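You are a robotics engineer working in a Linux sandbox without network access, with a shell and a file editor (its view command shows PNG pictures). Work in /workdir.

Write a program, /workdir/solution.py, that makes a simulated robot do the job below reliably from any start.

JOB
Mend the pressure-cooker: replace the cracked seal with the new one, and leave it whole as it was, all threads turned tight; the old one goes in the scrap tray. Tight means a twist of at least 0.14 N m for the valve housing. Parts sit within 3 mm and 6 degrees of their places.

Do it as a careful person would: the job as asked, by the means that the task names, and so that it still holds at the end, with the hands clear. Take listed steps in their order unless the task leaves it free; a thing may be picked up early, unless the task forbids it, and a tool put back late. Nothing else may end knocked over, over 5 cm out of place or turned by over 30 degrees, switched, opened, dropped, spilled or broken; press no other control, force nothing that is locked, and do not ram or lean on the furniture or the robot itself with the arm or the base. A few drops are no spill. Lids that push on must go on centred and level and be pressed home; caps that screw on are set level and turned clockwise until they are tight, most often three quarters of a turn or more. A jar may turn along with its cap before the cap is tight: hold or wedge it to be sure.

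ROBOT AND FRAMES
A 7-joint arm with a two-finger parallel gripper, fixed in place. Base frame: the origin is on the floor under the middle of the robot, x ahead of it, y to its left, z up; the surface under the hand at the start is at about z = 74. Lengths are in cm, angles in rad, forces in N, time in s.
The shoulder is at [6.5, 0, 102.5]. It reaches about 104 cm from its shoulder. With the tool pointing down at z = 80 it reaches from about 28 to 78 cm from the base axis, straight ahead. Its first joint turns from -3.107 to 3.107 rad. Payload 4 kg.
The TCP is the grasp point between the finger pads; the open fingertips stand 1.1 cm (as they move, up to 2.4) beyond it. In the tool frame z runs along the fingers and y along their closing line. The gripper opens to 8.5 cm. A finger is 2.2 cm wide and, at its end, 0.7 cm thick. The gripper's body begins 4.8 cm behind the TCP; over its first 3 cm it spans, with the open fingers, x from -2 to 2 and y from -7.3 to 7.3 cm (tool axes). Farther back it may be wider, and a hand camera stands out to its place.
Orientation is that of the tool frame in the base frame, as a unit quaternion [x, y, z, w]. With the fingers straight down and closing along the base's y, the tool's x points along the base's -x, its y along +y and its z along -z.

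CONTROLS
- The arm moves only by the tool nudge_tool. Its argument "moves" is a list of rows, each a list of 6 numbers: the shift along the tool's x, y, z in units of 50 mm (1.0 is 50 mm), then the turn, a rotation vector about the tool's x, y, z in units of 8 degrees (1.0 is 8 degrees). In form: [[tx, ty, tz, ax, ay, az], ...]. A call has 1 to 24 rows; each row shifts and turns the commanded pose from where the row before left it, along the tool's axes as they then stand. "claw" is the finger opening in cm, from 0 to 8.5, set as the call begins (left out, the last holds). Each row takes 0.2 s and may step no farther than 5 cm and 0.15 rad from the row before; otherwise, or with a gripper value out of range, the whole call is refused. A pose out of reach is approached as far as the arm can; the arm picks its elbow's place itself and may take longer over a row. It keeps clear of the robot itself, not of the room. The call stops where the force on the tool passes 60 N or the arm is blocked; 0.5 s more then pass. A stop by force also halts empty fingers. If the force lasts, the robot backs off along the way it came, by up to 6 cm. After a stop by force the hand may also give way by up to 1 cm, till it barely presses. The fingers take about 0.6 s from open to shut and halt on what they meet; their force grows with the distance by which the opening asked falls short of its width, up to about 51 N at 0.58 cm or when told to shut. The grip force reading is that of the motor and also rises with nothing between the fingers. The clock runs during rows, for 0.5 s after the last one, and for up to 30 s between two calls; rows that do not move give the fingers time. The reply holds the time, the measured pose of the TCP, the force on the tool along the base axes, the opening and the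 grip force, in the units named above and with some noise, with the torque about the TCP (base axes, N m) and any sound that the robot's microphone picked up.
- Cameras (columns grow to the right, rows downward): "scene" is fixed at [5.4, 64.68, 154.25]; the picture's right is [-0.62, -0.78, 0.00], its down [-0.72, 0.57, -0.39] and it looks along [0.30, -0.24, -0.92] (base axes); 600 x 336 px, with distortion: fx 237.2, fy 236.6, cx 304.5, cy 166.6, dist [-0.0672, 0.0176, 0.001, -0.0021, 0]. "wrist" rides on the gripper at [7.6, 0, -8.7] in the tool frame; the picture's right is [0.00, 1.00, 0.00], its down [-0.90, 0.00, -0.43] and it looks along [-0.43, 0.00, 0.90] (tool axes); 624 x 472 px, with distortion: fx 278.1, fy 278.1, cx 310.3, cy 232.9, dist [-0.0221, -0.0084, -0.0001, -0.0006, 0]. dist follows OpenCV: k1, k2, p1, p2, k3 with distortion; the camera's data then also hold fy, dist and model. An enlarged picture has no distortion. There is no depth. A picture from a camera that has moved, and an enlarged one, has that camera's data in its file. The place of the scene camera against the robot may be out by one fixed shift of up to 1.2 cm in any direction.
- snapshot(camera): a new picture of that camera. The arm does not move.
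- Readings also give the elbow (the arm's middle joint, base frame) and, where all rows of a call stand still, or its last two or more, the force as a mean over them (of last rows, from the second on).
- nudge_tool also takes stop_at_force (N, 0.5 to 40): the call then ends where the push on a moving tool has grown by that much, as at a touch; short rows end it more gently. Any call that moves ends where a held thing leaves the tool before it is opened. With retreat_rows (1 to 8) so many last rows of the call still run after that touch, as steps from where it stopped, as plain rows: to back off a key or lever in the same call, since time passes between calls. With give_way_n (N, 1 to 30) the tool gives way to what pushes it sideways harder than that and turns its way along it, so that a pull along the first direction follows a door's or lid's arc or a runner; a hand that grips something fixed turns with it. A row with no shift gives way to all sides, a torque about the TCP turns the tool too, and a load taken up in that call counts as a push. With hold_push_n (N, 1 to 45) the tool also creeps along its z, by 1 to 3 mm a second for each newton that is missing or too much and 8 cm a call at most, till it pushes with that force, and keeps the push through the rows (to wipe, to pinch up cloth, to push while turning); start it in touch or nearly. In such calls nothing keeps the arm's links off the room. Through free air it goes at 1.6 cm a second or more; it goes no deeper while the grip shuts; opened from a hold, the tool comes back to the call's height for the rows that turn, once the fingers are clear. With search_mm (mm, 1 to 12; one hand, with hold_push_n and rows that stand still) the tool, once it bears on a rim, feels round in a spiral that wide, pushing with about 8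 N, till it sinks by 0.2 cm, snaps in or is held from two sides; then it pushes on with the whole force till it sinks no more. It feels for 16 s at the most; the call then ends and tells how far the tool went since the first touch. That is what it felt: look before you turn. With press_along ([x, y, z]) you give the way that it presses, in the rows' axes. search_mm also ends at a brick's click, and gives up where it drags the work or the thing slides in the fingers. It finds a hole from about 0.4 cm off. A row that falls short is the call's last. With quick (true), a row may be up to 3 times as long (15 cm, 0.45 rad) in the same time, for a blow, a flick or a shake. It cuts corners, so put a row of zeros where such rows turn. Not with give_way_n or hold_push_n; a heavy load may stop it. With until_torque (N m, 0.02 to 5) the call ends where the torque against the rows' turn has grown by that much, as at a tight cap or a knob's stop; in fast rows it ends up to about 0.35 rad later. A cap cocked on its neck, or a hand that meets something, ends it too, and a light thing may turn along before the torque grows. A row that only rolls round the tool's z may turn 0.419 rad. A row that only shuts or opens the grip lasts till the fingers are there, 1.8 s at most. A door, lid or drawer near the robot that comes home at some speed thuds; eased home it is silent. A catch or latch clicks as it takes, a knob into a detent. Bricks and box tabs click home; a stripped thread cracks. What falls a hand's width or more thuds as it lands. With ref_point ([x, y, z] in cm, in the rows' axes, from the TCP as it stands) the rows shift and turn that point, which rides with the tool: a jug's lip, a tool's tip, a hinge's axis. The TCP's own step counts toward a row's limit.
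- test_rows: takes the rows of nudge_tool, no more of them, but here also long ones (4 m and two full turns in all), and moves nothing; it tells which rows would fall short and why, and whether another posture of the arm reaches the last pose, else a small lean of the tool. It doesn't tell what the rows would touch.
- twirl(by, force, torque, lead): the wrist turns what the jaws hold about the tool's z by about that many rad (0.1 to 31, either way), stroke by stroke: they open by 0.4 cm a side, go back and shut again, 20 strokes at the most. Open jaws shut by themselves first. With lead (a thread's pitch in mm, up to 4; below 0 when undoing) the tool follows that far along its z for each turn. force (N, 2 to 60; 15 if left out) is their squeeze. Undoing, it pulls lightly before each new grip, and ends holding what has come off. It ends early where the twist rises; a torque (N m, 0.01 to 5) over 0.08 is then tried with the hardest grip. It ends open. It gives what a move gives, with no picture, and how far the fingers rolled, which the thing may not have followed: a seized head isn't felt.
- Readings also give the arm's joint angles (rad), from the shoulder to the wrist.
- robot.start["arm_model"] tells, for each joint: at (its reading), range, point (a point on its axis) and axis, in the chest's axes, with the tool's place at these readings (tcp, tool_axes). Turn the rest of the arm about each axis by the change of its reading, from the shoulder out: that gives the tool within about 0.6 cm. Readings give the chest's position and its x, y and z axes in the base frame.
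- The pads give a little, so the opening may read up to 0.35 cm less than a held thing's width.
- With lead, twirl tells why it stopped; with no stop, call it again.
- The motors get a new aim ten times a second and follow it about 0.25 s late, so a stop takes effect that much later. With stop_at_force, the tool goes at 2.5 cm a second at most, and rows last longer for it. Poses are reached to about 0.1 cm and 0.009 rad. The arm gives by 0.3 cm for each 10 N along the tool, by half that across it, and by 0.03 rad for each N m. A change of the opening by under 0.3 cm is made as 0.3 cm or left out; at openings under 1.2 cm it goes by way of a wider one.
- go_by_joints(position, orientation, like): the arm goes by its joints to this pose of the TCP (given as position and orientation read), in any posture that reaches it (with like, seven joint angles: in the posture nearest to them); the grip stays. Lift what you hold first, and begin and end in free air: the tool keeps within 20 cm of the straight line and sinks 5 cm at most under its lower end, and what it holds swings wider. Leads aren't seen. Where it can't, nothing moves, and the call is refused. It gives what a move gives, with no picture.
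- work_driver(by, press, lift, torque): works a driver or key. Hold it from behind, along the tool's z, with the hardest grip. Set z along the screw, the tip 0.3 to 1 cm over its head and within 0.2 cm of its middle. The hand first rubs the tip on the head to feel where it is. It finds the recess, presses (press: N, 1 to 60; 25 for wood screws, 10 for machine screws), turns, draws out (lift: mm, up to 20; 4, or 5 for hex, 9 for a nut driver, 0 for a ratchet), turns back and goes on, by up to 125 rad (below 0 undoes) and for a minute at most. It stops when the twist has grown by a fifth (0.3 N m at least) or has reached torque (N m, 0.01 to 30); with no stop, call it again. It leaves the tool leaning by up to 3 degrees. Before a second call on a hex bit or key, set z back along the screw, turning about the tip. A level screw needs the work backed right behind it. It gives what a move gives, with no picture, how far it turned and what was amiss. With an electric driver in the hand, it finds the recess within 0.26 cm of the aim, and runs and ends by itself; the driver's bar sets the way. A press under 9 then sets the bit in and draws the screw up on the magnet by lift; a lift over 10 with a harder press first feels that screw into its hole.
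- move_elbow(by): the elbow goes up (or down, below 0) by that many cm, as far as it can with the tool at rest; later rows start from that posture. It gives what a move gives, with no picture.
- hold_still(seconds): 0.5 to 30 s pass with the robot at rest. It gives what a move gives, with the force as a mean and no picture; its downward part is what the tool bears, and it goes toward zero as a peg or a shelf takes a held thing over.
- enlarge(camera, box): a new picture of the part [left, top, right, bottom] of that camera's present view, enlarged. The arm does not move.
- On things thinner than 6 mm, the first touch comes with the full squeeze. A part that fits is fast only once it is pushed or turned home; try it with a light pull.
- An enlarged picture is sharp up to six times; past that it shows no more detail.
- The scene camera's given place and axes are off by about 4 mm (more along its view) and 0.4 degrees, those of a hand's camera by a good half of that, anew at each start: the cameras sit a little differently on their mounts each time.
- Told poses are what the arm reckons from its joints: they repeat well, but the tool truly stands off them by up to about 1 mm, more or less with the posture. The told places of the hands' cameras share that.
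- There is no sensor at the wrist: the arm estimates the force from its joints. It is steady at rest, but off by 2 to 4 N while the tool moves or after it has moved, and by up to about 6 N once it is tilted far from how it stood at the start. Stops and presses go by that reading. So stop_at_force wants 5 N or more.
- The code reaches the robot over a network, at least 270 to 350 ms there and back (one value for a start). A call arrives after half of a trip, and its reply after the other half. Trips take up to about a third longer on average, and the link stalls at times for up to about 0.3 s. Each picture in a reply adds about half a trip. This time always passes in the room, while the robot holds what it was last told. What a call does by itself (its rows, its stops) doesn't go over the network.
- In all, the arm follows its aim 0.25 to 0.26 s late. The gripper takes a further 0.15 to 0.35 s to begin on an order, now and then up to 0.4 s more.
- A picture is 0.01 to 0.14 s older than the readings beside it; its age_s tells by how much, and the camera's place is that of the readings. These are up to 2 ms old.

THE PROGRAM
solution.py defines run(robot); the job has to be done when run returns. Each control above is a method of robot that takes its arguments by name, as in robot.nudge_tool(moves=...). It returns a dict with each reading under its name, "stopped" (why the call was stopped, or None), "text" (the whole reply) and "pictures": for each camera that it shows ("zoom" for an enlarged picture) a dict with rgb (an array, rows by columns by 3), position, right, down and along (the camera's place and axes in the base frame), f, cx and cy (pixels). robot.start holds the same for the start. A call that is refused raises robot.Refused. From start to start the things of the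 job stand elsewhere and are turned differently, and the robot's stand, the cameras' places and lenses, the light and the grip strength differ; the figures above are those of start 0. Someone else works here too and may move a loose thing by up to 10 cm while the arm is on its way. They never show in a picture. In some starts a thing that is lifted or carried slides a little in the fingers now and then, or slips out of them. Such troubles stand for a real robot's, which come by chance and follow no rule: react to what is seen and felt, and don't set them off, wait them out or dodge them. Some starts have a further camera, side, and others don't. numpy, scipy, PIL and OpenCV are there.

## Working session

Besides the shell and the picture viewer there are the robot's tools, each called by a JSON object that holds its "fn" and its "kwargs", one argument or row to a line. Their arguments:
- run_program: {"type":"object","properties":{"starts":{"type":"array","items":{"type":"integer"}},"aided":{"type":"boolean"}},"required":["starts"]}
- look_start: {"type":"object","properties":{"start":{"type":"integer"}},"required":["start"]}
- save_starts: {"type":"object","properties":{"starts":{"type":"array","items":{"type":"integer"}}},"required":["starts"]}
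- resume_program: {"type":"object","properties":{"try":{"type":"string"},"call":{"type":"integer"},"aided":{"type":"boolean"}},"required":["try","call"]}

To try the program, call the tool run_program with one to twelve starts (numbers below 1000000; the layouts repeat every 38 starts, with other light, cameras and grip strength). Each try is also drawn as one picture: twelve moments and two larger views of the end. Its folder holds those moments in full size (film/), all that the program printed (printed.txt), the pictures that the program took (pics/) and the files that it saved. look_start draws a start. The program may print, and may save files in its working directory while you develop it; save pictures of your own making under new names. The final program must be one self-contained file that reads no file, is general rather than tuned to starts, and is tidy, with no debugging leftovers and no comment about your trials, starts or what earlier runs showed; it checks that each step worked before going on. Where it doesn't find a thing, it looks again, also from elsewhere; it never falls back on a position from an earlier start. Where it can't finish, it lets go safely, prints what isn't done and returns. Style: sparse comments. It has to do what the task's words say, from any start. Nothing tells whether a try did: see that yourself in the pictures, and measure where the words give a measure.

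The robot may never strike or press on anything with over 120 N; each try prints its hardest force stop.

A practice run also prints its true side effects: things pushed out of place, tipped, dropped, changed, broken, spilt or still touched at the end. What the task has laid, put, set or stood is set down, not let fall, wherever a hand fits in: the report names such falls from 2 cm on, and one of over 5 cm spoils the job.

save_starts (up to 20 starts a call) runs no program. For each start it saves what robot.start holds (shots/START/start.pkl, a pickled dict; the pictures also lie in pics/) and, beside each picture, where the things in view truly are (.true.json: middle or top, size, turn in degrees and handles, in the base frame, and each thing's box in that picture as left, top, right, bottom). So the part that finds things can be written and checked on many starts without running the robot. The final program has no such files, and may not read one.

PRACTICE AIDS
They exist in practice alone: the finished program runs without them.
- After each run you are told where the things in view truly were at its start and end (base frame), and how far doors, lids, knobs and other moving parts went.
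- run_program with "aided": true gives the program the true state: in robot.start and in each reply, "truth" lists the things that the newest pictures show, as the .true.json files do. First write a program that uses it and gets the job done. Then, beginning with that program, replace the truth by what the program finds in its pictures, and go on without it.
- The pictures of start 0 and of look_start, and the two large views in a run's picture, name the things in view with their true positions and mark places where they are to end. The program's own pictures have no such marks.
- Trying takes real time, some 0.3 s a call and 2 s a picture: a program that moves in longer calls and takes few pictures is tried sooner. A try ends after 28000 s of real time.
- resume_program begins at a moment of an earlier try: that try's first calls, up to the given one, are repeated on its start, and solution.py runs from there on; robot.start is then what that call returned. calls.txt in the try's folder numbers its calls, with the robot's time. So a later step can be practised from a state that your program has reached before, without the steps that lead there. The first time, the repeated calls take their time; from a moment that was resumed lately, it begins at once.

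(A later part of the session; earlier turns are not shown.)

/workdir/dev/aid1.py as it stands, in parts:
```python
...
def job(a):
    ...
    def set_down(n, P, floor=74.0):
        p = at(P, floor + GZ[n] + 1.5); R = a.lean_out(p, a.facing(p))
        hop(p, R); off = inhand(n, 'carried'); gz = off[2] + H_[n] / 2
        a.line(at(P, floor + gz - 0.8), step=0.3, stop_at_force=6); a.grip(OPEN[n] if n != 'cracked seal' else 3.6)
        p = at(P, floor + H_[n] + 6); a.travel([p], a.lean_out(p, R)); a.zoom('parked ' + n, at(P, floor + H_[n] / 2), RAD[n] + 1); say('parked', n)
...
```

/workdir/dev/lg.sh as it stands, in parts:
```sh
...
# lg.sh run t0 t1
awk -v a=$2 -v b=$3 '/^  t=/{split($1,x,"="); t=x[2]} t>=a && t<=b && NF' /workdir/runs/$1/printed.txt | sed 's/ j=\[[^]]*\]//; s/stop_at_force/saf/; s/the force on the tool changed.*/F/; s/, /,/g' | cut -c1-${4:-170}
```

{"fn": "run_program", "kwargs": {
  "starts": [3,4,5,6,7,8,9,10,11,15,21,27],
  "aided": true
}}

```text
start 3: the program ran to its end; ended at 424 s after 255 calls; force stops 0; side effects: none; picture: runs/018_start3/film.png
truly, at the start (base frame, cm): pressure cooker middle [30.3, 63.1, 81.7], turned 116.0 degrees; new seal middle [54.9, 29.3, 74.4], turned 6.0 degrees; valve plunger middle [32.5, 58.6, 91.1], turned 116.0 degrees; steam hood middle [32.5, 58.6, 89.2], turned 116.0 degrees; cooker scrap top [59.0, 40.4, 74.4], turned -34.0 degrees
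truly, at the end (base frame, cm): pressure cooker middle [30.4, 63.1, 81.7], turned 115.0 degrees; valve plunger middle [32.4, 58.6, 91.1], turned 115.0 degrees; valve housing middle [32.5, 58.6, 89.1], turned -138.0 degrees; steam hood middle [32.5, 58.6, 89.2], turned 116.0 degrees; cracked seal middle [59.0, 40.4, 74.8], turned 88.0 degrees; cooker scrap top [59.0, 40.4, 74.4], turned -34.0 degrees; scrap tray middle [59.0, 40.4, 75.3], turned -34.0 degrees; leaflet middle [68.8, 73.8, 87.3], turned -32.0 degrees
.36, 0.88, -0.3, 1.37, 0.16]  
  t=415.8 nudge2 {} p=[32.49, 58.65, 90.28] F=[-2.7, -1.7, 21.0] Tz=-0.02 gap=5.28 g=36.4 j=[1.28, 0.93, 0.36, 0.88, -0.3, 1.37, 0.15]  
  t=417.0 nudge2 {} p=[32.49, 58.65, 90.28] F=[-3.0, -3.0, 24.9] Tz=-0.02 gap=5.28 g=37.2 j=[1.28, 0.93, 0.36, 0.88, -0.3, 1.37, 0.15]  
  t=418.2 nudge2 {} p=[32.49, 58.65, 90.27] F=[-3.6, -4.1, 28.8] Tz=-0.02 gap=5.28 g=36.2 j=[1.28, 0.93, 0.36, 0.88, -0.3, 1.37, 0.15]  
  t=419.4 nudge2 {} p=[32.46, 58.63, 90.19] F=[-4.8, -6.0, 31.9] Tz=-0.02 gap=5.28 g=36.0 j=[1.28, 0.93, 0.36, 0.88, -0.3, 1.36, 0.15]  ['heard: snap']
  t=421.8 nudge1 {'claw': 8} p=[32.46, 58.62, 90.19] F=[-0.5, 0.4, 1.5] Tz=0.0 gap=8.05 g=0.0 j=[1.28, 0.93, 0.36, 0.89, -0.29, 1.36, 0.14]  
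  t=423.2 nudge3 {} p=[32.6, 58.57, 93.79] F=[-1.3, 0.2, -2.0] Tz=-0.37 gap=8.05 g=0.1 j=[1.26, 0.92, 0.36, 0.78, -0.28, 1.48, 0.13]  
## fitted 423.2 [('steam hood', [32.5, 58.6, 89.2], 0, 116.0, 423.2), ('pressure cooker', [30.4, 63.1, 81.7], 0, 115.0, 423.2)]

start 4: the program ran to its end; ended at 426 s after 247 calls; force stops 0; side effects: none; picture: runs/018_start4/film.png
truly, at the start (base frame, cm): pressure cooker middle [24.3, 66.1, 81.7], turned 134.0 degrees; new seal middle [35.9, 39.2, 74.4], turned -43.0 degrees; valve plunger middle [27.8, 62.5, 91.1], turned 134.0 degrees; steam hood middle [27.8, 62.5, 89.2], turned 134.0 degrees; cooker scrap top [54.8, 48.8, 74.4], turned 70.0 degrees
truly, at the end (base frame, cm): pressure cooker middle [24.4, 66.1, 81.7], turned 134.0 degrees; new seal middle [27.9, 62.5, 88.9], turned -29.0 degrees; valve plunger middle [27.8, 62.4, 91.4], turned 128.0 degrees; valve housing middle [27.9, 62.5, 89.1], turned -110.0 degrees; steam hood middle [27.9, 62.5, 89.2], turned 134.0 degrees; cracked seal middle [54.9, 48.7, 74.8], turned 120.0 degrees; cooker scrap top [54.8, 48.8, 74.4], turned 70.0 degrees; leaflet middle [47.6, 87.8, 87.3], turned -60.0 degrees; scrap tray middle [54.8, 48.8, 75.3], turned 70.0 degrees
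.35, 0.74, -0.29, 1.44, 0.12]  
  t=417.2 nudge2 {} p=[27.86, 62.6, 90.2] F=[-1.7, -3.8, 14.7] Tz=-0.02 gap=5.34 g=40.5 j=[1.34, 0.99, 0.35, 0.74, -0.29, 1.43, 0.12]  
  t=418.4 nudge2 {} p=[27.86, 62.6, 90.19] F=[-2.2, -5.1, 18.2] Tz=-0.01 gap=5.34 g=40.9 j=[1.35, 0.99, 0.35, 0.75, -0.29, 1.43, 0.12]  
  t=419.6 nudge2 {} p=[27.86, 62.61, 90.18] F=[-2.6, -6.6, 22.0] Tz=0.01 gap=5.34 g=40.6 j=[1.35, 0.99, 0.35, 0.75, -0.29, 1.43, 0.13]  
  t=420.9 nudge2 {} p=[27.83, 62.58, 90.07] F=[-4.4, -8.7, 24.4] Tz=0.12 gap=5.34 g=40.6 j=[1.35, 0.98, 0.35, 0.77, -0.29, 1.41, 0.13]  ['heard: snap']
  t=423.3 nudge1 {'claw': 8} p=[27.83, 62.58, 90.07] F=[0.5, -0.9, -0.7] Tz=0.1 gap=8.03 g=0.0 j=[1.35, 0.98, 0.34, 0.77, -0.29, 1.41, 0.13]  
  t=424.8 nudge3 {} p=[27.97, 62.42, 94.0] F=[1.1, -0.3, -1.1] Tz=-0.06 gap=8.03 g=0.1 j=[1.32, 0.99, 0.34, 0.61, -0.28, 1.58, 0.1]  
## fitted 424.8 [('steam hood', [27.9, 62.5, 89.2], 0, 134.0, 424.8), ('pressure cooker', [24.4, 66.1, 81.7], 0, 134.0, 424.8)]

start 5: the program ran to its end; ended at 421 s after 246 calls; force stops 0; side effects: none; picture: runs/018_start5/film.png
truly, at the start (base frame, cm): pressure cooker middle [27.1, 64.5, 81.7], turned 128.0 degrees; new seal middle [51.2, 43.8, 74.4], turned 66.0 degrees; valve plunger middle [30.2, 60.6, 91.1], turned 128.0 degrees; steam hood middle [30.2, 60.6, 89.2], turned 128.0 degrees; cooker scrap top [66.0, 36.3, 74.4], turned 82.0 degrees
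truly, at the end (base frame, cm): pressure cooker middle [27.1, 64.6, 81.7], turned 127.0 degrees; valve plunger middle [30.1, 60.6, 91.1], turned 125.0 degrees; valve housing middle [30.2, 60.6, 89.1], turned -127.0 degrees; steam hood middle [30.2, 60.6, 89.2], turned 128.0 degrees; cracked seal middle [66.0, 36.3, 74.8], turned 90.0 degrees; cooker scrap top [66.0, 36.3, 74.4], turned 82.0 degrees; leaflet middle [61.9, 77.7, 87.3], turned -53.0 degrees
96, -0.18, 0.79, 0.15, 1.4, -0.07]  
  t=412.1 nudge2 {} p=[30.19, 60.6, 90.22] F=[-0.6, -6.0, 18.2] Tz=0.16 gap=5.33 g=46.9 j=[1.13, 0.96, -0.18, 0.79, 0.15, 1.4, -0.07]  
  t=413.3 nudge2 {} p=[30.19, 60.6, 90.21] F=[-1.0, -7.3, 22.0] Tz=0.17 gap=5.33 g=47.2 j=[1.13, 0.96, -0.18, 0.79, 0.15, 1.39, -0.07]  
  t=414.6 nudge2 {} p=[30.19, 60.6, 90.2] F=[-1.5, -8.8, 25.7] Tz=0.17 gap=5.33 g=47.1 j=[1.13, 0.96, -0.18, 0.8, 0.15, 1.39, -0.07]  
  t=415.8 nudge2 {} p=[30.17, 60.57, 90.13] F=[-2.8, -10.2, 29.3] Tz=0.2 gap=5.33 g=47.1 j=[1.13, 0.96, -0.18, 0.81, 0.15, 1.38, -0.07]  ['heard: snap']
  t=418.1 nudge1 {'claw': 8} p=[30.17, 60.57, 90.12] F=[0.9, -0.7, 0.6] Tz=0.17 gap=8.0 g=0.1 j=[1.13, 0.96, -0.18, 0.81, 0.15, 1.38, -0.07]  
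  t=419.5 nudge3 {} p=[30.19, 60.63, 93.88] F=[0.8, 0.3, 0.0] Tz=0.0 gap=8.0 g=0.0 j=[1.13, 0.95, -0.18, 0.7, 0.15, 1.5, -0.05]  
## fitted 419.5 [('steam hood', [30.2, 60.6, 89.2], 0, 128.0, 419.5), ('pressure cooker', [27.1, 64.6, 81.7], 0, 127.0, 419.5)]

start 6: the program ran to its end; ended at 432 s after 251 calls; force stops 0; side effects: none; picture: runs/018_start6/film.png
truly, at the start (base frame, cm): pressure cooker middle [20.5, 61.5, 81.7], turned 102.0 degrees; new seal middle [55.4, 36.1, 74.4], turned -88.0 degrees; valve plunger middle [21.5, 56.6, 91.1], turned 102.0 degrees; steam hood middle [21.5, 56.6, 89.2], turned 102.0 degrees; cooker scrap top [60.1, 49.0, 74.4], turned 178.0 degrees
truly, at the end (base frame, cm): pressure cooker middle [20.5, 61.5, 81.7], turned 102.0 degrees; new seal middle [21.6, 56.6, 88.8], turned -46.0 degrees; valve plunger middle [21.5, 56.5, 91.3], turned 107.0 degrees; valve housing middle [21.5, 56.6, 89.1], turned -138.0 degrees; steam hood middle [21.5, 56.6, 89.2], turned 102.0 degrees; cracked seal middle [60.3, 49.0, 74.8], turned 84.0 degrees; cooker scrap top [60.1, 49.0, 74.4], turned 178.0 degrees; leaflet middle [47.6, 81.8, 87.3], turned -47.0 degrees; scrap tray middle [60.1, 49.0, 75.3], turned 178.0 degrees
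.78, 0.26, 1.18, -0.19, 1.21, 0.13]  
  t=423.5 nudge2 {} p=[21.54, 56.68, 90.25] F=[1.2, -1.5, 8.0] Tz=0.08 gap=5.23 g=40.6 j=[1.43, 0.78, 0.26, 1.17, -0.19, 1.21, 0.13]  
  t=424.7 nudge2 {} p=[21.53, 56.68, 90.24] F=[1.3, -1.0, 11.5] Tz=0.07 gap=5.23 g=40.5 j=[1.43, 0.78, 0.26, 1.18, -0.19, 1.21, 0.13]  
  t=426.0 nudge2 {} p=[21.52, 56.68, 90.23] F=[0.9, -2.4, 15.9] Tz=0.07 gap=5.23 g=40.3 j=[1.43, 0.78, 0.26, 1.18, -0.19, 1.2, 0.13]  
  t=427.2 nudge2 {} p=[21.52, 56.64, 90.14] F=[-0.2, -5.8, 20.4] Tz=0.27 gap=5.23 g=40.5 j=[1.43, 0.78, 0.26, 1.18, -0.19, 1.21, 0.13]  ['heard: snap']
  t=429.1 nudge1 {'claw': 8} p=[21.52, 56.64, 90.14] F=[1.6, 0.3, -1.0] Tz=0.18 gap=8.03 g=0.0 j=[1.43, 0.78, 0.25, 1.18, -0.19, 1.21, 0.13]  
  t=430.6 nudge3 {} p=[21.51, 56.6, 94.58] F=[-0.6, 0.3, -1.1] Tz=0.0 gap=8.03 g=0.2 j=[1.42, 0.74, 0.25, 1.1, -0.18, 1.32, 0.11]  
## fitted 430.6 [('steam hood', [21.5, 56.6, 89.2], 0, 102.0, 430.6), ('pressure cooker', [20.5, 61.5, 81.7], 0, 102.0, 430.6)]

start 7: the program ran to its end; ended at 279 s after 158 calls; force stops 0; side effects: none; picture: runs/018_start7/film.png
truly, at the start (base frame, cm): pressure cooker middle [53.0, -47.7, 81.7], turned 24.0 degrees; new seal middle [21.2, -55.6, 74.4], turned -169.0 degrees; valve plunger middle [48.5, -49.7, 91.1], turned 24.0 degrees; steam hood middle [48.5, -49.7, 89.2], turned 24.0 degrees; cooker scrap top [24.8, -71.9, 74.4], turned -48.0 degrees
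truly, at the end (base frame, cm): pressure cooker middle [53.0, -47.7, 81.7], turned 24.0 degrees; new seal middle [48.4, -49.8, 88.7], turned -149.0 degrees; valve plunger middle [18.4, -45.5, 76.0], turned 10.0 degrees; valve housing middle [41.0, -30.0, 76.0], turned 140.0 degrees; cracked seal middle [24.8, -72.1, 74.8], turned -2.0 degrees; cooker scrap top [24.8, -71.9, 74.4], turned -48.0 degrees; scrap tray middle [24.8, -71.9, 75.3], turned -48.0 degrees
7] Tz=-0.08 gap=0.0 g=34.7 j=[-0.95, 0.78, 0.26, 1.66, -0.27, 0.74, 0.23]  
  t=272.6 nudge2 {} p=[27.83, -45.18, 81.02] F=[-0.6, -0.9, -1.6] Tz=-0.2 gap=0.0 g=33.7 j=[-0.94, 0.73, 0.28, 1.64, -0.26, 0.81, 0.22]  
## INHAND lifted valve plunger 272.6 [-3.86  8.6   5.03] 0 gap 0.0 seen 272.6
  t=277.1 hold_0 {'seconds': 3} p=[27.85, -45.17, 81.02] F=[-0.6, -1.1, -1.7] Tz=-0.19 gap=0.0 g=33.8 j=[-0.94, 0.73, 0.28, 1.64, -0.26, 0.81, 0.22]  
## LOST valve plunger 277.1 [('pressure cooker', [53.0, -47.7, 81.7], 0, 24.0, 277.1), ('new seal', [48.4, -49.8, 88.7], 0, -149.0, 277.1), ('valve plunger', [18.4, -45.5, 76.0], 0, 10.0, 277.1), ('steam hood', [50.9, -28.1, 76.6], 0, 42.0, 277.1), ('cooker scrap', [24.8, -71.9, 74.4], None, -48.0, 277.1), ('leaflet', [59.7, -84.1, 87.3], 0, -131.0, 261.5), ('scrap tray', [24.8, -71.9, 75.3], 0, -48.0, 277.1), ('valve housing', [41.0, -30.0, 76.0], 0, 140.0, 277.1), ('cracked seal', [24.8, -72.1, 74.8], 0, -2.0, 277.1)]
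## TROUBLE lost valve plunger

start 8: the program ran to its end; ended at 432 s after 261 calls; force stops 0; side effects: none; picture: runs/018_start8/film.png
truly, at the start (base frame, cm): pressure cooker middle [33.3, 61.2, 81.7], turned 75.0 degrees; new seal middle [52.6, 40.2, 74.4], turned 38.0 degrees; steam hood middle [32.0, 56.4, 89.2], turned 75.0 degrees; cooker scrap top [72.6, 54.2, 74.4], turned -34.0 degrees
truly, at the end (base frame, cm): pressure cooker middle [33.3, 61.2, 81.7], turned 75.0 degrees; new seal middle [32.0, 56.4, 88.8], turned 66.0 degrees; valve plunger middle [32.0, 56.4, 91.3], turned 75.0 degrees; valve housing middle [32.0, 56.4, 89.1], turned 177.0 degrees; steam hood middle [32.0, 56.4, 89.3], turned 72.0 degrees; cracked seal middle [73.3, 54.7, 74.8], turned 40.0 degrees; cooker scrap top [72.7, 54.3, 74.4], turned -34.0 degrees; scrap tray middle [72.7, 54.3, 75.3], turned -34.0 degrees
37.8 j=[1.26, 0.86, 0.28, 1.03, -0.22, 1.26, 0.14]  
  t=423.5 nudge2 {} p=[32.1, 56.63, 89.45] F=[-2.0, -5.4, 26.8] Tz=0.09 gap=5.31 g=37.7 j=[1.26, 0.86, 0.28, 1.03, -0.22, 1.25, 0.14]  
  t=424.7 nudge2 {} p=[32.13, 56.68, 89.15] F=[-1.4, -6.2, 27.4] Tz=0.15 gap=5.31 g=37.6 j=[1.26, 0.87, 0.28, 1.03, -0.22, 1.25, 0.14]  
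  t=425.9 nudge2 {} p=[32.14, 56.7, 88.89] F=[0.2, -4.6, 28.1] Tz=0.07 gap=5.31 g=37.3 j=[1.26, 0.87, 0.28, 1.04, -0.22, 1.24, 0.14]  
  t=427.3 nudge2 {} p=[32.15, 56.71, 88.83] F=[-0.7, -5.3, 30.8] Tz=0.05 gap=5.31 g=36.9 j=[1.26, 0.87, 0.28, 1.04, -0.22, 1.24, 0.14]  
  t=429.7 nudge1 {'claw': 8} p=[32.15, 56.69, 88.86] F=[0.7, -0.3, 0.2] Tz=0.04 gap=8.01 g=0.1 j=[1.26, 0.87, 0.27, 1.04, -0.22, 1.23, 0.14]  
  t=431.3 nudge4 {} p=[31.95, 56.21, 93.72] F=[1.0, 0.5, 0.6] Tz=0.15 gap=8.01 g=0.1 j=[1.24, 0.85, 0.27, 0.91, -0.2, 1.42, 0.11]  
## fitted 431.3 [('steam hood', [32.0, 56.4, 89.3], 0, 72.0, 431.3), ('pressure cooker', [33.3, 61.2, 81.7], 0, 75.0, 431.3)]

start 9: the program ran to its end; ended at 455 s after 270 calls; force stops 0; side effects: none; picture: runs/018_start9/film.png
truly, at the start (base frame, cm): pressure cooker middle [18.7, 61.1, 81.7], turned 138.0 degrees; new seal middle [35.2, 38.6, 74.4], turned 169.0 degrees; valve plunger middle [22.5, 57.7, 91.1], turned 138.0 degrees; steam hood middle [22.5, 57.7, 89.2], turned 138.0 degrees; cooker scrap top [54.0, 51.6, 74.4], turned -74.0 degrees
truly, at the end (base frame, cm): pressure cooker middle [18.8, 61.1, 81.7], turned 138.0 degrees; valve plunger middle [22.5, 57.7, 91.1], turned 137.0 degrees; valve housing middle [22.5, 57.8, 89.1], turned -116.0 degrees; steam hood middle [22.5, 57.8, 89.3], turned 137.0 degrees; cracked seal middle [54.0, 51.5, 74.8], turned 111.0 degrees; cooker scrap top [54.1, 51.6, 74.4], turned -74.0 degrees; scrap tray middle [54.1, 51.6, 75.3], turned -74.0 degrees
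 j=[1.36, 0.81, 0.15, 1.12, -0.12, 1.21, 0.07]  
  t=445.9 nudge2 {} p=[22.53, 57.89, 89.6] F=[-2.8, -7.3, 26.2] Tz=0.0 gap=5.35 g=42.0 j=[1.36, 0.81, 0.15, 1.13, -0.12, 1.2, 0.07]  
  t=447.2 nudge2 {} p=[22.54, 57.95, 89.31] F=[-1.9, -7.4, 25.9] Tz=0.05 gap=5.35 g=41.5 j=[1.36, 0.81, 0.15, 1.13, -0.12, 1.2, 0.07]  
  t=448.4 nudge2 {} p=[22.56, 58.01, 89.07] F=[-1.7, -6.0, 26.9] Tz=0.03 gap=5.35 g=42.3 j=[1.36, 0.81, 0.15, 1.13, -0.12, 1.19, 0.07]  
  t=449.7 nudge2 {} p=[22.58, 58.05, 88.85] F=[-0.9, -4.7, 27.3] Tz=0.03 gap=5.35 g=41.6 j=[1.36, 0.82, 0.15, 1.13, -0.12, 1.18, 0.07]  
  t=452.0 nudge1 {'claw': 8} p=[22.58, 58.05, 88.87] F=[-0.1, 0.5, 0.3] Tz=0.13 gap=8.05 g=0.0 j=[1.36, 0.81, 0.15, 1.14, -0.11, 1.18, 0.07]  
  t=453.7 nudge4 {} p=[22.49, 57.45, 94.05] F=[0.1, -0.3, -0.9] Tz=-0.15 gap=8.05 g=0.1 j=[1.35, 0.78, 0.14, 1.03, -0.1, 1.35, 0.07]  
## fitted 453.7 [('steam hood', [22.5, 57.8, 89.3], 0, 137.0, 453.7), ('pressure cooker', [18.8, 61.1, 81.7], 0, 138.0, 453.7)]

start 10: the program ran to its end; ended at 254 s after 149 calls; force stops 0; side effects: none; picture: runs/018_start10/film.png
truly, at the start (base frame, cm): pressure cooker middle [47.9, -45.8, 81.7], turned -10.0 degrees; new seal middle [24.1, -59.4, 74.4], turned 22.0 degrees; valve plunger middle [43.0, -45.0, 91.1], turned -10.0 degrees; steam hood middle [43.0, -45.0, 89.2], turned -10.0 degrees; cooker scrap top [27.6, -72.6, 74.4], turned -135.0 degrees
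truly, at the end (base frame, cm): pressure cooker middle [47.7, -45.8, 81.7], turned -10.0 degrees; new seal middle [42.8, -45.0, 88.6], turned 46.0 degrees; valve plunger middle [28.3, -51.2, 76.0], turned -30.0 degrees; valve housing middle [34.0, -26.0, 76.0], turned 104.0 degrees; steam hood middle [24.9, -33.9, 76.6], turned -21.0 degrees; cracked seal middle [27.6, -73.0, 74.8], turned -35.0 degrees; cooker scrap top [27.6, -72.6, 74.4], turned -135.0 degrees; scrap tray middle [27.6, -72.6, 75.3], turned -135.0 degrees
9] Tz=0.03 gap=0.0 g=32.2 j=[-1.09, 0.74, 0.22, 1.73, -0.24, 0.69, 0.21]  
  t=248.5 nudge2 {} p=[21.95, -45.16, 81.01] F=[3.1, -1.5, -0.3] Tz=-0.04 gap=0.0 g=32.0 j=[-1.08, 0.69, 0.24, 1.72, -0.23, 0.76, 0.2]  
## INHAND lifted valve plunger 248.5 [ 7.81 -3.99  5.  ] 0 gap 0.0 seen 248.5
  t=252.9 hold_0 {'seconds': 3} p=[21.95, -45.19, 80.97] F=[3.2, -1.5, -0.4] Tz=-0.04 gap=0.0 g=32.1 j=[-1.08, 0.69, 0.24, 1.72, -0.22, 0.76, 0.2]  
## LOST valve plunger 252.9 [('pressure cooker', [47.7, -45.8, 81.7], 0, -10.0, 252.9), ('new seal', [42.8, -45.0, 88.6], 0, 46.0, 252.9), ('valve plunger', [28.3, -51.2, 76.0], 0, -30.0, 252.9), ('steam hood', [24.9, -33.9, 76.6], 0, -21.0, 252.9), ('cooker scrap', [27.6, -72.6, 74.4], None, -135.0, 252.9), ('scrap tray', [27.6, -72.6, 75.3], 0, -135.0, 252.9), ('valve housing', [34.0, -26.0, 76.0], 0, 104.0, 252.9), ('leaflet', [62.7, -85.6, 87.3], 0, -143.0, 206.3), ('cracked seal', [27.6, -73.0, 74.8], 0, -35.0, 252.9)]
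## TROUBLE lost valve plunger

start 11: the program ran to its end; ended at 436 s after 256 calls; force stops 0; side effects: none; picture: runs/018_start11/film.png
truly, at the start (base frame, cm): pressure cooker middle [34.7, 49.8, 81.7], turned 76.0 degrees; new seal middle [53.2, 37.0, 74.4], turned 32.0 degrees; valve plunger middle [33.5, 44.9, 91.1], turned 76.0 degrees; steam hood middle [33.5, 44.9, 89.2], turned 76.0 degrees; cooker scrap top [68.6, 40.2, 74.4], turned -58.0 degrees
truly, at the end (base frame, cm): pressure cooker middle [34.8, 49.7, 81.7], turned 74.0 degrees; valve plunger middle [33.5, 44.9, 91.1], turned 72.0 degrees; valve housing middle [33.5, 44.9, 89.1], turned -177.0 degrees; steam hood middle [33.5, 44.9, 89.2], turned 76.0 degrees; cooker scrap top [68.6, 40.2, 74.4], turned -58.0 degrees; scrap tray middle [68.6, 40.2, 75.3], turned -58.0 degrees
, -0.05, 1.43, 0.03, 1.07, -0.02]  
  t=426.8 nudge2 {} p=[33.44, 44.88, 90.28] F=[-5.6, -4.4, 20.4] Tz=0.03 gap=5.34 g=42.6 j=[0.99, 0.64, -0.05, 1.43, 0.03, 1.07, -0.02]  
  t=428.1 nudge2 {} p=[33.44, 44.89, 90.27] F=[-6.7, -7.2, 25.6] Tz=0.05 gap=5.34 g=42.9 j=[0.99, 0.64, -0.05, 1.43, 0.03, 1.07, -0.02]  
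  t=429.3 nudge2 {} p=[33.45, 44.9, 90.23] F=[-6.6, -6.7, 28.9] Tz=0.03 gap=5.3 g=43.0 j=[0.99, 0.64, -0.05, 1.44, 0.03, 1.06, -0.02]  
  t=430.6 nudge2 {} p=[33.5, 44.97, 89.73] F=[-5.8, -5.3, 27.1] Tz=0.1 gap=5.3 g=42.5 j=[0.99, 0.64, -0.04, 1.45, 0.03, 1.04, -0.02]  ['heard: snap']
  t=432.7 nudge1 {'claw': 8} p=[33.5, 44.97, 89.73] F=[-0.6, 1.5, 1.0] Tz=0.17 gap=8.0 g=0.0 j=[0.99, 0.64, -0.05, 1.45, 0.03, 1.04, -0.02]  
  t=434.3 nudge4 {} p=[33.56, 44.9, 94.47] F=[-1.3, 0.9, 0.4] Tz=-0.01 gap=8.0 g=0.0 j=[0.99, 0.6, -0.05, 1.36, 0.03, 1.19, -0.02]  
## fitted 434.3 [('steam hood', [33.5, 44.9, 89.2], 0, 76.0, 434.3), ('pressure cooker', [34.8, 49.7, 81.7], 0, 74.0, 434.3)]

start 15: the program ran to its end; ended at 426 s after 249 calls; force stops 0; side effects: none; picture: runs/018_start15/film.png
truly, at the start (base frame, cm): pressure cooker middle [42.5, 58.2, 81.7], turned 69.0 degrees; new seal middle [68.1, 35.8, 74.4], turned -128.0 degrees; valve plunger middle [40.7, 53.5, 91.1], turned 69.0 degrees; steam hood middle [40.7, 53.5, 89.2], turned 69.0 degrees; cooker scrap top [75.4, 47.8, 74.4], turned -35.0 degrees
truly, at the end (base frame, cm): pressure cooker middle [42.3, 58.3, 81.7], turned 69.0 degrees; valve plunger middle [40.5, 53.6, 91.1], turned 69.0 degrees; valve housing middle [40.5, 53.6, 89.1], turned 168.0 degrees; steam hood middle [40.5, 53.6, 89.2], turned 70.0 degrees; scrap tray middle [75.4, 47.8, 75.3], turned -35.0 degrees
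3, 0.51, 0.92, -0.41, 1.37, 0.22]  
  t=417.2 nudge2 {} p=[40.62, 53.58, 90.21] F=[-3.2, -3.5, 20.8] Tz=0.06 gap=5.37 g=48.8 j=[1.19, 0.93, 0.51, 0.92, -0.41, 1.37, 0.22]  
  t=418.5 nudge2 {} p=[40.62, 53.59, 90.2] F=[-4.0, -4.5, 24.9] Tz=0.05 gap=5.37 g=48.5 j=[1.19, 0.93, 0.51, 0.92, -0.41, 1.36, 0.22]  
  t=419.8 nudge2 {} p=[40.63, 53.59, 90.19] F=[-4.9, -5.8, 28.7] Tz=0.07 gap=5.37 g=48.9 j=[1.19, 0.92, 0.5, 0.93, -0.41, 1.36, 0.22]  
  t=421.0 nudge2 {} p=[40.65, 53.62, 89.71] F=[-3.9, -7.0, 26.1] Tz=0.11 gap=5.37 g=48.8 j=[1.19, 0.93, 0.5, 0.94, -0.41, 1.34, 0.22]  ['heard: snap']
  t=423.5 nudge1 {'claw': 8} p=[40.65, 53.62, 89.72] F=[-0.2, 0.0, -0.2] Tz=0.11 gap=8.02 g=0.1 j=[1.19, 0.92, 0.5, 0.94, -0.41, 1.34, 0.22]  
  t=425.1 nudge4 {} p=[40.4, 53.58, 93.98] F=[-0.4, -0.2, -1.6] Tz=-0.08 gap=8.02 g=0.2 j=[1.17, 0.92, 0.5, 0.81, -0.38, 1.5, 0.18]  
## fitted 425.1 [('steam hood', [40.5, 53.6, 89.2], 0, 70.0, 425.1), ('pressure cooker', [42.3, 58.3, 81.7], 0, 69.0, 425.1)]

start 21: the program ran to its end; ended at 3 s after 1 calls; force stops 0; side effects: none; picture: runs/018_start21/film.png
truly, at the start (base frame, cm): pressure cooker middle [28.6, 68.5, 81.7], turned 84.0 degrees; new seal middle [43.9, 37.1, 74.4], turned 169.0 degrees; steam hood middle [28.1, 63.6, 89.2], turned 84.0 degrees; cooker scrap top [60.6, 57.8, 74.4], turned -16.0 degrees
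truly, at the end (base frame, cm): pressure cooker middle [28.6, 68.5, 81.7], turned 84.0 degrees; new seal middle [43.9, 37.1, 74.4], turned 169.0 degrees; steam hood middle [28.1, 63.6, 89.2], turned 84.0 degrees; cooker scrap top [60.6, 57.8, 74.4], turned -16.0 degrees
  t=2.5 nudge24 {} p=[1.81, 37.61, 107.6] F=[1.1, 0.7, 0.7] Tz=-0.1 gap=8.51 g=0.1 j=[1.14, 0.22, -0.67, 1.57, 0.14, 1.4, 1.26] stopped in row 2: the arm was blocked (arm near the robot's  ['stops so far: 1']
## TROUBLE the arm did not arrive

start 27: the program ran to its end; ended at 418 s after 246 calls; force stops 0; side effects: none; picture: runs/018_start27/film.png
truly, at the start (base frame, cm): pressure cooker middle [66.1, -19.6, 81.7], turned -84.0 degrees; new seal middle [73.7, 14.2, 74.4], turned 57.0 degrees; steam hood middle [65.6, -14.6, 89.2], turned -84.0 degrees; cooker scrap top [60.6, 13.5, 74.4], turned 98.0 degrees; leaflet middle [40.6, -2.8, 87.3], turned 94.0 degrees; scrap tray middle [60.6, 13.5, 75.3], turned 98.0 degrees
truly, at the end (base frame, cm): pressure cooker middle [65.8, -19.5, 81.7], turned -87.0 degrees; new seal middle [65.6, -14.5, 88.6], turned 24.0 degrees; valve plunger middle [65.6, -14.6, 91.1], turned -87.0 degrees; valve housing middle [65.6, -14.5, 89.1], turned 23.0 degrees; steam hood middle [65.6, -14.5, 89.2], turned -84.0 degrees; cracked seal middle [60.6, 13.5, 74.8], turned -57.0 degrees; cooker scrap top [60.6, 13.5, 74.4], turned 98.0 degrees; leaflet middle [40.6, -2.8, 87.3], turned 94.0 degrees; scrap tray middle [60.6, 13.5, 75.3], turned 98.0 degrees
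, -0.14, 1.28, 0.09]  
  t=409.8 nudge2 {} p=[65.64, -14.5, 90.22] F=[-2.1, 1.4, 14.6] Tz=-0.15 gap=5.33 g=44.5 j=[-0.16, 0.84, 0.18, 1.03, -0.14, 1.28, 0.09]  
  t=411.0 nudge2 {} p=[65.64, -14.5, 90.21] F=[-3.4, 1.5, 18.7] Tz=-0.14 gap=5.33 g=44.5 j=[-0.16, 0.84, 0.18, 1.03, -0.14, 1.27, 0.09]  
  t=412.2 nudge2 {} p=[65.64, -14.5, 90.21] F=[-4.8, 1.9, 22.9] Tz=-0.14 gap=5.33 g=45.0 j=[-0.16, 0.84, 0.18, 1.04, -0.14, 1.27, 0.09]  
  t=413.4 nudge2 {} p=[65.6, -14.49, 90.12] F=[-7.0, 2.4, 25.0] Tz=-0.11 gap=5.33 g=45.1 j=[-0.16, 0.84, 0.18, 1.05, -0.14, 1.26, 0.09]  ['heard: snap']
  t=415.6 nudge1 {'claw': 8} p=[65.6, -14.49, 90.12] F=[1.8, 0.3, 1.6] Tz=-0.13 gap=7.99 g=0.1 j=[-0.16, 0.84, 0.18, 1.05, -0.13, 1.26, 0.09]  
  t=417.0 nudge3 {} p=[65.64, -14.49, 94.33] F=[1.1, 1.6, 0.9] Tz=0.08 gap=7.99 g=0.1 j=[-0.16, 0.82, 0.18, 0.96, -0.13, 1.38, 0.07]  
## fitted 417.0 [('steam hood', [65.6, -14.5, 89.2], 0, -84.0, 417.0), ('pressure cooker', [65.8, -19.5, 81.7], 0, -87.0, 417.0)]
```

```bash
cd /workdir; for s in 3 4 5 6 7 8 9 10 11 15 27; do echo "== $s"; grep -E '^## (INHAND|MOVED|perched|fitted new|hood pull|strokes)' runs/018_start$s/printed.txt | sed 's/## //; s/INHAND //; s/seen.*//; s/(.pressure cooker.*//; s/valve //; s/steam //; s/ \+/ /g' | awk '{printf "%s | ", $0} END {print ""}' | sed 's/lifted/L/g; s/carried/C/g; s/offer/O/g; s/gap [0-9.]*//g; s/ [0-9]*\.[0-9] \[/[/g'; done
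```

```text
== 3
hood pull 4 | L hood[ 0.03 -0.05 0.98] 0   | C hood[0.01 0.07 0.97] 1   | strokes 5 | L housing[-0.02 0. 1.12] 0   | C housing[-0.08 -0.04 1.17] 0   | L plunger[-0.04 -0.04 1.96] 0   | C plunger[-0.08 0.03 1.97] 0   | L cracked seal[-0.06 -0.05 2.06] 0   | C cracked seal[-0.01 0. 2.06] 0   | C cracked seal[0.01 0.02 2.05] 0   | L new seal[ 0.07 -0.06 2.01] 0   | O new seal[-0. -0.03 2.06] 0   | perched[('new seal', [32.5, 58.6, 89.6], 0, 39.0, 226.9)] | L plunger[-0.01 -0.02 1.94] 0   | O plunger[ 0.02 -0.01 1.95] 0   | L housing[-0.05 0.01 1.1 ] 0   | O housing[-0.07 0.06 1.15] 0   | L hood[-0.07 -0.02 1.04] 0   | O hood[-0.03 0.06 0.98] 0   | 
== 4
hood pull 3 | L hood[0.08 0.06 1.03] 0   | C hood[0.03 0.06 1.05] 0   | strokes 5 | L housing[-0.1 0.07 1.05] 0   | C housing[-0.13 0.04 1.13] 0   | L plunger[0.06 0.03 1.95] 0   | C plunger[0.04 0.04 1.93] 0   | L cracked seal[-0.02 0.06 1.93] 0   | C cracked seal[ 0.02 -0.08 1.92] 1   | C cracked seal[0.07 0.1 1.94] 0   | L new seal[0.03 0.07 2. ] 0   | O new seal[-0.08 -0. 1.96] 0   | perched[('new seal', [27.9, 62.5, 89.7], 5, -25.0, 234.7)] | L plunger[-0.07 -0.02 1.98] 0   | O plunger[-0.08 0.04 1.89] 0   | L housing[-0.02 0.07 1.05] 0   | O housing[-0.06 0.05 1.05] 0   | L hood[-0.04 -0.02 0.9 ] 0   | O hood[-0.06 0.02 0.88] 0   | 
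== 5
hood pull 3 | L hood[-0.02 -0.05 0.97] 0   | C hood[-0.04 0.02 0.96] 0   | strokes 5 | L housing[ 0.06 -0.06 1.19] 0   | C housing[0.04 0.01 1.15] 0   | L plunger[ 0.01 -0.01 2.03] 0   | C plunger[ 0.03 -0.02 2.22] 0   | L cracked seal[-0.01 -0.02 2.11] 0   | C cracked seal[-0.04 -0.09 2.13] 1   | C cracked seal[-0.05 -0.01 2.1 ] 1   | L new seal[-0.01 -0. 1.95] 1   | O new seal[-0.05 0.02 1.94] 1   | perched[('new seal', [30.2, 60.6, 89.7], 2, 92.0, 229.6)] | L plunger[-0.04 0.07 1.91] 0   | O plunger[-0.04 0.01 1.91] 0   | L housing[0.05 0.05 1.09] 0   | O housing[ 0.03 -0.06 1.07] 0   | L hood[ 0.08 -0.02 0.99] 0   | O hood[-0.01 -0.05 0.9 ] 0   | 
== 6
hood pull 4 | L hood[-0.01 0.08 0.95] 0   | C hood[-0.07 0.02 0.97] 0   | strokes 5 | L housing[0.06 0. 1.13] 0   | C housing[0.01 0.09 1.18] 0   | L plunger[0.04 0.02 1.95] 0   | C plunger[-0.02 0.08 2.02] 1   | L cracked seal[0.04 0.03 1.96] 0   | C cracked seal[0.03 0.05 1.86] 6   | C cracked seal[0.1 0.08 1.93] 2   | L new seal[0.06 0.11 1.98] 0   | O new seal[-0.01 0.06 1.89] 0   | perched[('new seal', [21.6, 56.6, 89.8], 0, -45.0, 238.4)] | L plunger[-0.08 0.01 2.05] 0   | O plunger[-0.08 0.03 2. ] 0   | L housing[-0.01 0.02 1.12] 0   | O housing[-0. 0.05 1.11] 0   | L hood[-0.08 -0.03 0.97] 0   | O hood[-0.09 0.02 1. ] 0   | 
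== 7
hood pull 7 | L hood[-0.01 0.06 1.01] 0   | C hood[-0.08 0.08 0.93] 0   | strokes 5 | L housing[0.07 0.05 1.13] 1   | C housing[0.02 0.03 0.92] 0   | L plunger[0.01 0.05 1.98] 0   | C plunger[0.01 0.05 1.87] 0   | L cracked seal[-0.05 0.05 2.12] 0   | C cracked seal[0.01 0.09 2.13] 8   | C cracked seal[-0.07 0.04 2.15] 4   | L new seal[-0. 0.09 1.97] 0   | O new seal[0.06 0.1 2. ] 0   | perched[('new seal', [48.3, -49.8, 89.7], 2, -149.0, 251.3)] | L plunger[-3.86 8.6 5.03] 0   | 
== 8
hood pull 4 | L hood[0.07 0.02 1.03] 0   | C hood[-0.03 -0.03 0.9 ] 0   | strokes 5 | L housing[ 0. -0.07 1.13] 0   | C housing[-0.07 -0.03 1.24] 1   | L plunger[-0.02 -0.01 1.97] 0   | C plunger[-0.12 0.06 1.84] 0   | L cracked seal[-0.16 -0.02 2.08] 0   | C cracked seal[-0.22 0.02 2.1 ] 29   | C cracked seal[-0.25 -0. 1.9 ] 26   | L new seal[ 0.04 -0.05 2.04] 0   | O new seal[ 0.08 -0.03 2.04] 0   | perched[('new seal', [32.0, 56.5, 89.7], 3, 65.0, 232.2)] | L plunger[ 0.1 -0. 1.93] 0   | O plunger[0.14 0. 1.96] 0   | L housing[-0.06 0.04 1.24] 0   | O housing[ 0.03 -0.01 1.15] 0   | L hood[0.01 0.02 0.88] 0   | O hood[-0.01 -0.02 0.97] 0   | 
== 9
hood pull 3 | L hood[0.02 0. 1.05] 0   | C hood[-0.01 -0.03 0.96] 0   | strokes 5 | L housing[-0.14 -0.06 1.09] 0   | C housing[-0.14 -0.07 1.15] 0   | L plunger[0. 0.01 1.94] 0   | C plunger[ 0.05 -0.09 1.9 ] 0   | L cracked seal[-0.03 0.01 1.93] 0   | C cracked seal[-0.17 -0.01 2.16] 1   | C cracked seal[-0.01 -0.01 2.16] 0   | L new seal[ 0.06 -0.09 2.08] 0   | O new seal[ 0.07 -0.06 2.06] 1   | perched[('new seal', [22.6, 57.8, 89.6], 12, -173.0, 248.2)] | L plunger[0.02 0.04 1.95] 0   | O plunger[0.01 0.04 1.94] 0   | L housing[0.09 0.03 1.04] 0   | O housing[ 0.07 -0.04 1.06] 0   | L hood[ 0.1 -0.1 0.83] 0   | O hood[ 0.05 -0.02 0.9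 ] 0   | 
== 10
hood pull 2 | L hood[-0.05 0.14 0.98] 0   | C hood[-0.05 -0.02 1.03] 0   | strokes 5 | L housing[-0.01 0.1 1.07] 2   | C housing[-0.13 0.03 1.11] 2   | L plunger[0.04 0.03 1.84] 0   | C plunger[0.04 0.02 1.83] 0   | L cracked seal[-0.06 0.04 2.08] 0   | C cracked seal[-0.03 0.12 2.06] 11   | C cracked seal[-0.04 0.18 2.03] 7   | L new seal[0.08 0.02 1.91] 0   | O new seal[-0.04 0.08 1.96] 0   | perched[('new seal', [42.9, -45.1, 89.7], 8, 45.0, 228.8)] | L plunger[ 7.81 -3.99 5. ] 0   | 
== 11
hood pull 3 | L hood[0.05 0. 1.07] 0   | C hood[-0.05 0.02 0.98] 0   | strokes 5 | L housing[-0.06 -0.02 1.05] 2   | C housing[-0.09 -0.01 1.07] 2   | L plunger[-0.02 0.05 1.98] 0   | C plunger[-0.06 -0.02 2.03] 0   | L cracked seal[-0. 0.02 2. ] 0   | C cracked seal[-0.02 -0. 1.96] 8   | C cracked seal[0.02 0.12 1.87] 4   | L new seal[0.11 0.01 1.92] 0   | O new seal[0.19 0.05 1.99] 0   | perched[('new seal', [33.4, 44.8, 89.7], 2, 55.0, 240.6)] | L plunger[0.06 0.07 1.99] 0   | O plunger[ 0.1 -0.01 1.89] 0   | L housing[0.02 0.02 1.15] 0   | O housing[-0.01 -0.11 1.13] 0   | L hood[0.12 0.02 1.01] 0   | O hood[ 0.08 -0.04 0.97] 0   | 
== 15
hood pull 5 | L hood[ 0.01 -0.09 0.99] 0   | C hood[-0.04 -0.15 1.12] 0   | strokes 5 | L housing[0.04 0. 1.13] 0   | C housing[-0.01 -0.08 1.03] 0   | L plunger[-0.04 -0.12 1.87] 0   | C plunger[-0.06 -0.05 1.83] 0   | L cracked seal[-0.03 -0.09 1.95] 0   | C cracked seal[-0.07 -0.04 2.03] 26   | C cracked seal[-0.03 -0.11 1.91] 23   | L new seal[-0. -0.1 2.01] 0   | O new seal[-0.06 -0.06 2.01] 0   | perched[('new seal', [40.5, 53.6, 89.7], 1, -100.0, 230.6)] | L plunger[-0. -0.06 1.97] 0   | O plunger[-0.04 -0.09 1.98] 0   | L housing[ 0.08 -0.06 1.13] 0   | O housing[-0.02 -0.11 1.12] 0   | L hood[-0.03 -0.01 1.02] 0   | O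 hood[-0. -0.15 0.99] 0   | 
== 27
hood pull 3 | L hood[-0.01 0.06 1.05] 0   | C hood[ 0.05 -0.03 0.94] 0   | strokes 5 | L housing[ 0.03 -0.02 1. ] 0   | C housing[0.05 0.02 0.98] 0   | L plunger[-0.02 -0.02 1.85] 0   | C plunger[-0.05 0. 1.9 ] 0   | L cracked seal[0.01 0. 1.97] 0   | C cracked seal[-0.07 0.08 2.05] 1   | C cracked seal[ 0.01 -0.03 2.04] 0   | L new seal[0.03 0.04 2.05] 0   | O new seal[ 0.11 -0. 1.99] 0   | perched[('new seal', [65.7, -14.6, 89.7], 8, 30.0, 232.1)] | L plunger[0.1 0.05 1.99] 0   | O plunger[0.04 0.04 1.92] 0   | L housing[0.06 0.05 1.14] 0   | O housing[ 0.04 -0.01 1.01] 0   | L hood[-0. 0.02 0.97] 0   | O hood[-0.11 0.01 0.93] 0   | 
```

```bash
cd /workdir; grep -h 'blocked' runs/018_start21/calls.txt runs/018_start21/printed.txt | cut -c1-600; cat runs/018_start21/calls.txt | cut -c1-700; for s in 3 4 6 7 8 9 10 27; do echo "== $s"; grep -A7 '^## perched' runs/018_start$s/printed.txt | grep -E "force': 25|nudge3 \{\}|fitted" | sed 's/ j=\[[^]]*\]//; s/stop_at_force/saf/; s/the force on the tool changed.*/F/; s/, /,/g' | cut -c1-150; done
```

```text
  t=2.5 nudge24 {} p=[1.81, 37.61, 107.6] F=[1.1, 0.7, 0.7] Tz=-0.1 gap=8.51 g=0.1 j=[1.14, 0.22, -0.67, 1.57, 0.14, 1.4, 1.26] stopped in row 2: the arm was blocked (arm near the robot's  ['stops so far: 1']
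1 2.5 s nudge_tool
== 3
  t=236.6 nudge15 {'saf': 25} p=[32.49,58.66,91.38] F=[-2.2,-3.1,14.0] Tz=-0.05 gap=1.5 g=0.3  
  t=238.0 nudge3 {} p=[32.49,58.66,91.38] F=[-2.2,-3.0,14.0] Tz=-0.08 gap=1.5 g=0.4  
== 4
  t=241.5 nudge15 {'saf': 25} p=[27.78,62.64,91.82] F=[-3.4,-2.1,19.5] Tz=0.04 gap=1.52 g=0.0  
  t=242.9 nudge3 {} p=[27.78,62.64,91.78] F=[-3.4,-2.3,19.6] Tz=0.02 gap=1.52 g=0.2  
  t=244.5 nudge3 {} p=[27.79,62.39,94.66] F=[-0.9,-0.3,1.4] Tz=-0.12 gap=1.52 g=0.0  
## fitted 244.5 [('new seal',[27.9,62.6,88.9],0,-25.0,244.5),('pressure cooker',[24.3,66.1,81.7],0,134.0,244.5)]
== 6
  t=245.5 nudge15 {'saf': 25} p=[21.54,56.71,91.73] F=[0.1,-5.1,20.9] Tz=0.13 gap=1.52 g=0.0  
  t=246.9 nudge3 {} p=[21.57,56.72,91.65] F=[0.2,-4.4,20.0] Tz=0.12 gap=1.52 g=0.2  
  t=248.4 nudge3 {} p=[21.48,56.49,94.77] F=[1.0,0.4,-0.4] Tz=0.05 gap=1.52 g=0.2  
## fitted 248.4 [('new seal',[21.6,56.6,88.8],0,-46.0,248.4),('pressure cooker',[20.5,61.5,81.7],0,102.0,248.4)]
== 7
  t=258.5 nudge15 {'saf': 25} p=[48.55,-49.77,91.67] F=[-0.9,3.0,15.3] Tz=0.01 gap=1.52 g=0.4  
  t=260.0 nudge3 {} p=[48.55,-49.77,91.63] F=[-0.9,2.9,15.2] Tz=0.02 gap=1.52 g=0.8  
  t=261.5 nudge3 {} p=[48.32,-49.65,94.84] F=[-2.8,-1.0,-0.7] Tz=-0.16 gap=1.52 g=0.0  
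## fitted 261.5 [('new seal',[48.4,-49.8,88.7],0,-149.0,261.5),('pressure cooker',[53.0,-47.7,81.7],0,24.0,261.5)]
== 8
  t=239.2 nudge15 {'saf': 25} p=[32.06,56.39,91.89] F=[-1.3,-5.8,20.5] Tz=0.23 gap=1.56 g=1.5  
  t=240.7 nudge3 {} p=[32.04,56.41,91.81] F=[-1.0,-5.2,19.9] Tz=0.19 gap=1.56 g=2.0  
  t=242.2 nudge3 {} p=[31.99,56.4,94.59] F=[0.3,-0.4,-0.8] Tz=0.13 gap=1.53 g=0.0  
## fitted 242.2 [('new seal',[32.0,56.4,88.8],1,66.0,242.2),('pressure cooker',[33.3,61.2,81.7],0,75.0,242.2)]
== 9
  t=255.1 nudge15 {'saf': 25} p=[22.35,57.68,91.41] F=[-2.9,-4.0,15.3] Tz=-0.05 gap=1.55 g=1.4  
  t=256.6 nudge3 {} p=[22.35,57.69,91.41] F=[-2.9,-4.0,15.4] Tz=-0.05 gap=1.55 g=1.6  
  t=258.1 nudge3 {} p=[22.67,57.55,95.04] F=[1.5,-1.2,-1.4] Tz=0.06 gap=1.52 g=0.1  
## fitted 258.1 [('new seal',[22.5,57.8,88.6],0,-175.0,258.1),('pressure cooker',[18.7,61.1,81.7],0,138.0,258.1)]
== 10
  t=235.6 nudge15 {'saf': 25} p=[42.96,-45.05,91.38] F=[-1.0,4.7,14.0] Tz=0.02 gap=1.56 g=1.6  
  t=237.1 nudge3 {} p=[42.96,-45.04,91.38] F=[-1.0,4.8,14.1] Tz=0.02 gap=1.56 g=1.7  
  t=238.6 nudge3 {} p=[42.86,-44.99,95.02] F=[1.6,0.8,-0.9] Tz=0.0 gap=1.51 g=0.1  
## fitted 238.6 [('new seal',[42.8,-45.0,88.6],0,46.0,238.6),('pressure cooker',[47.7,-45.8,81.7],0,-10.0,238.6)]
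== 27
  t=238.7 nudge14 {'saf': 25} p=[65.65,-14.52,91.4] F=[-2.5,2.8,16.5] Tz=-0.08 gap=1.51 g=1.4  
  t=240.1 nudge3 {} p=[65.65,-14.52,91.4] F=[-2.7,2.7,16.6] Tz=-0.1 gap=1.51 g=0.9  
  t=241.6 nudge3 {} p=[65.58,-14.62,94.92] F=[1.4,1.7,1.5] Tz=-0.12 gap=1.51 g=0.0  
## fitted 241.6 [('new seal',[65.6,-14.5,88.6],0,27.0,241.6),('pressure cooker',[66.1,-19.5,81.7],0,-84.0,241.6)]
```

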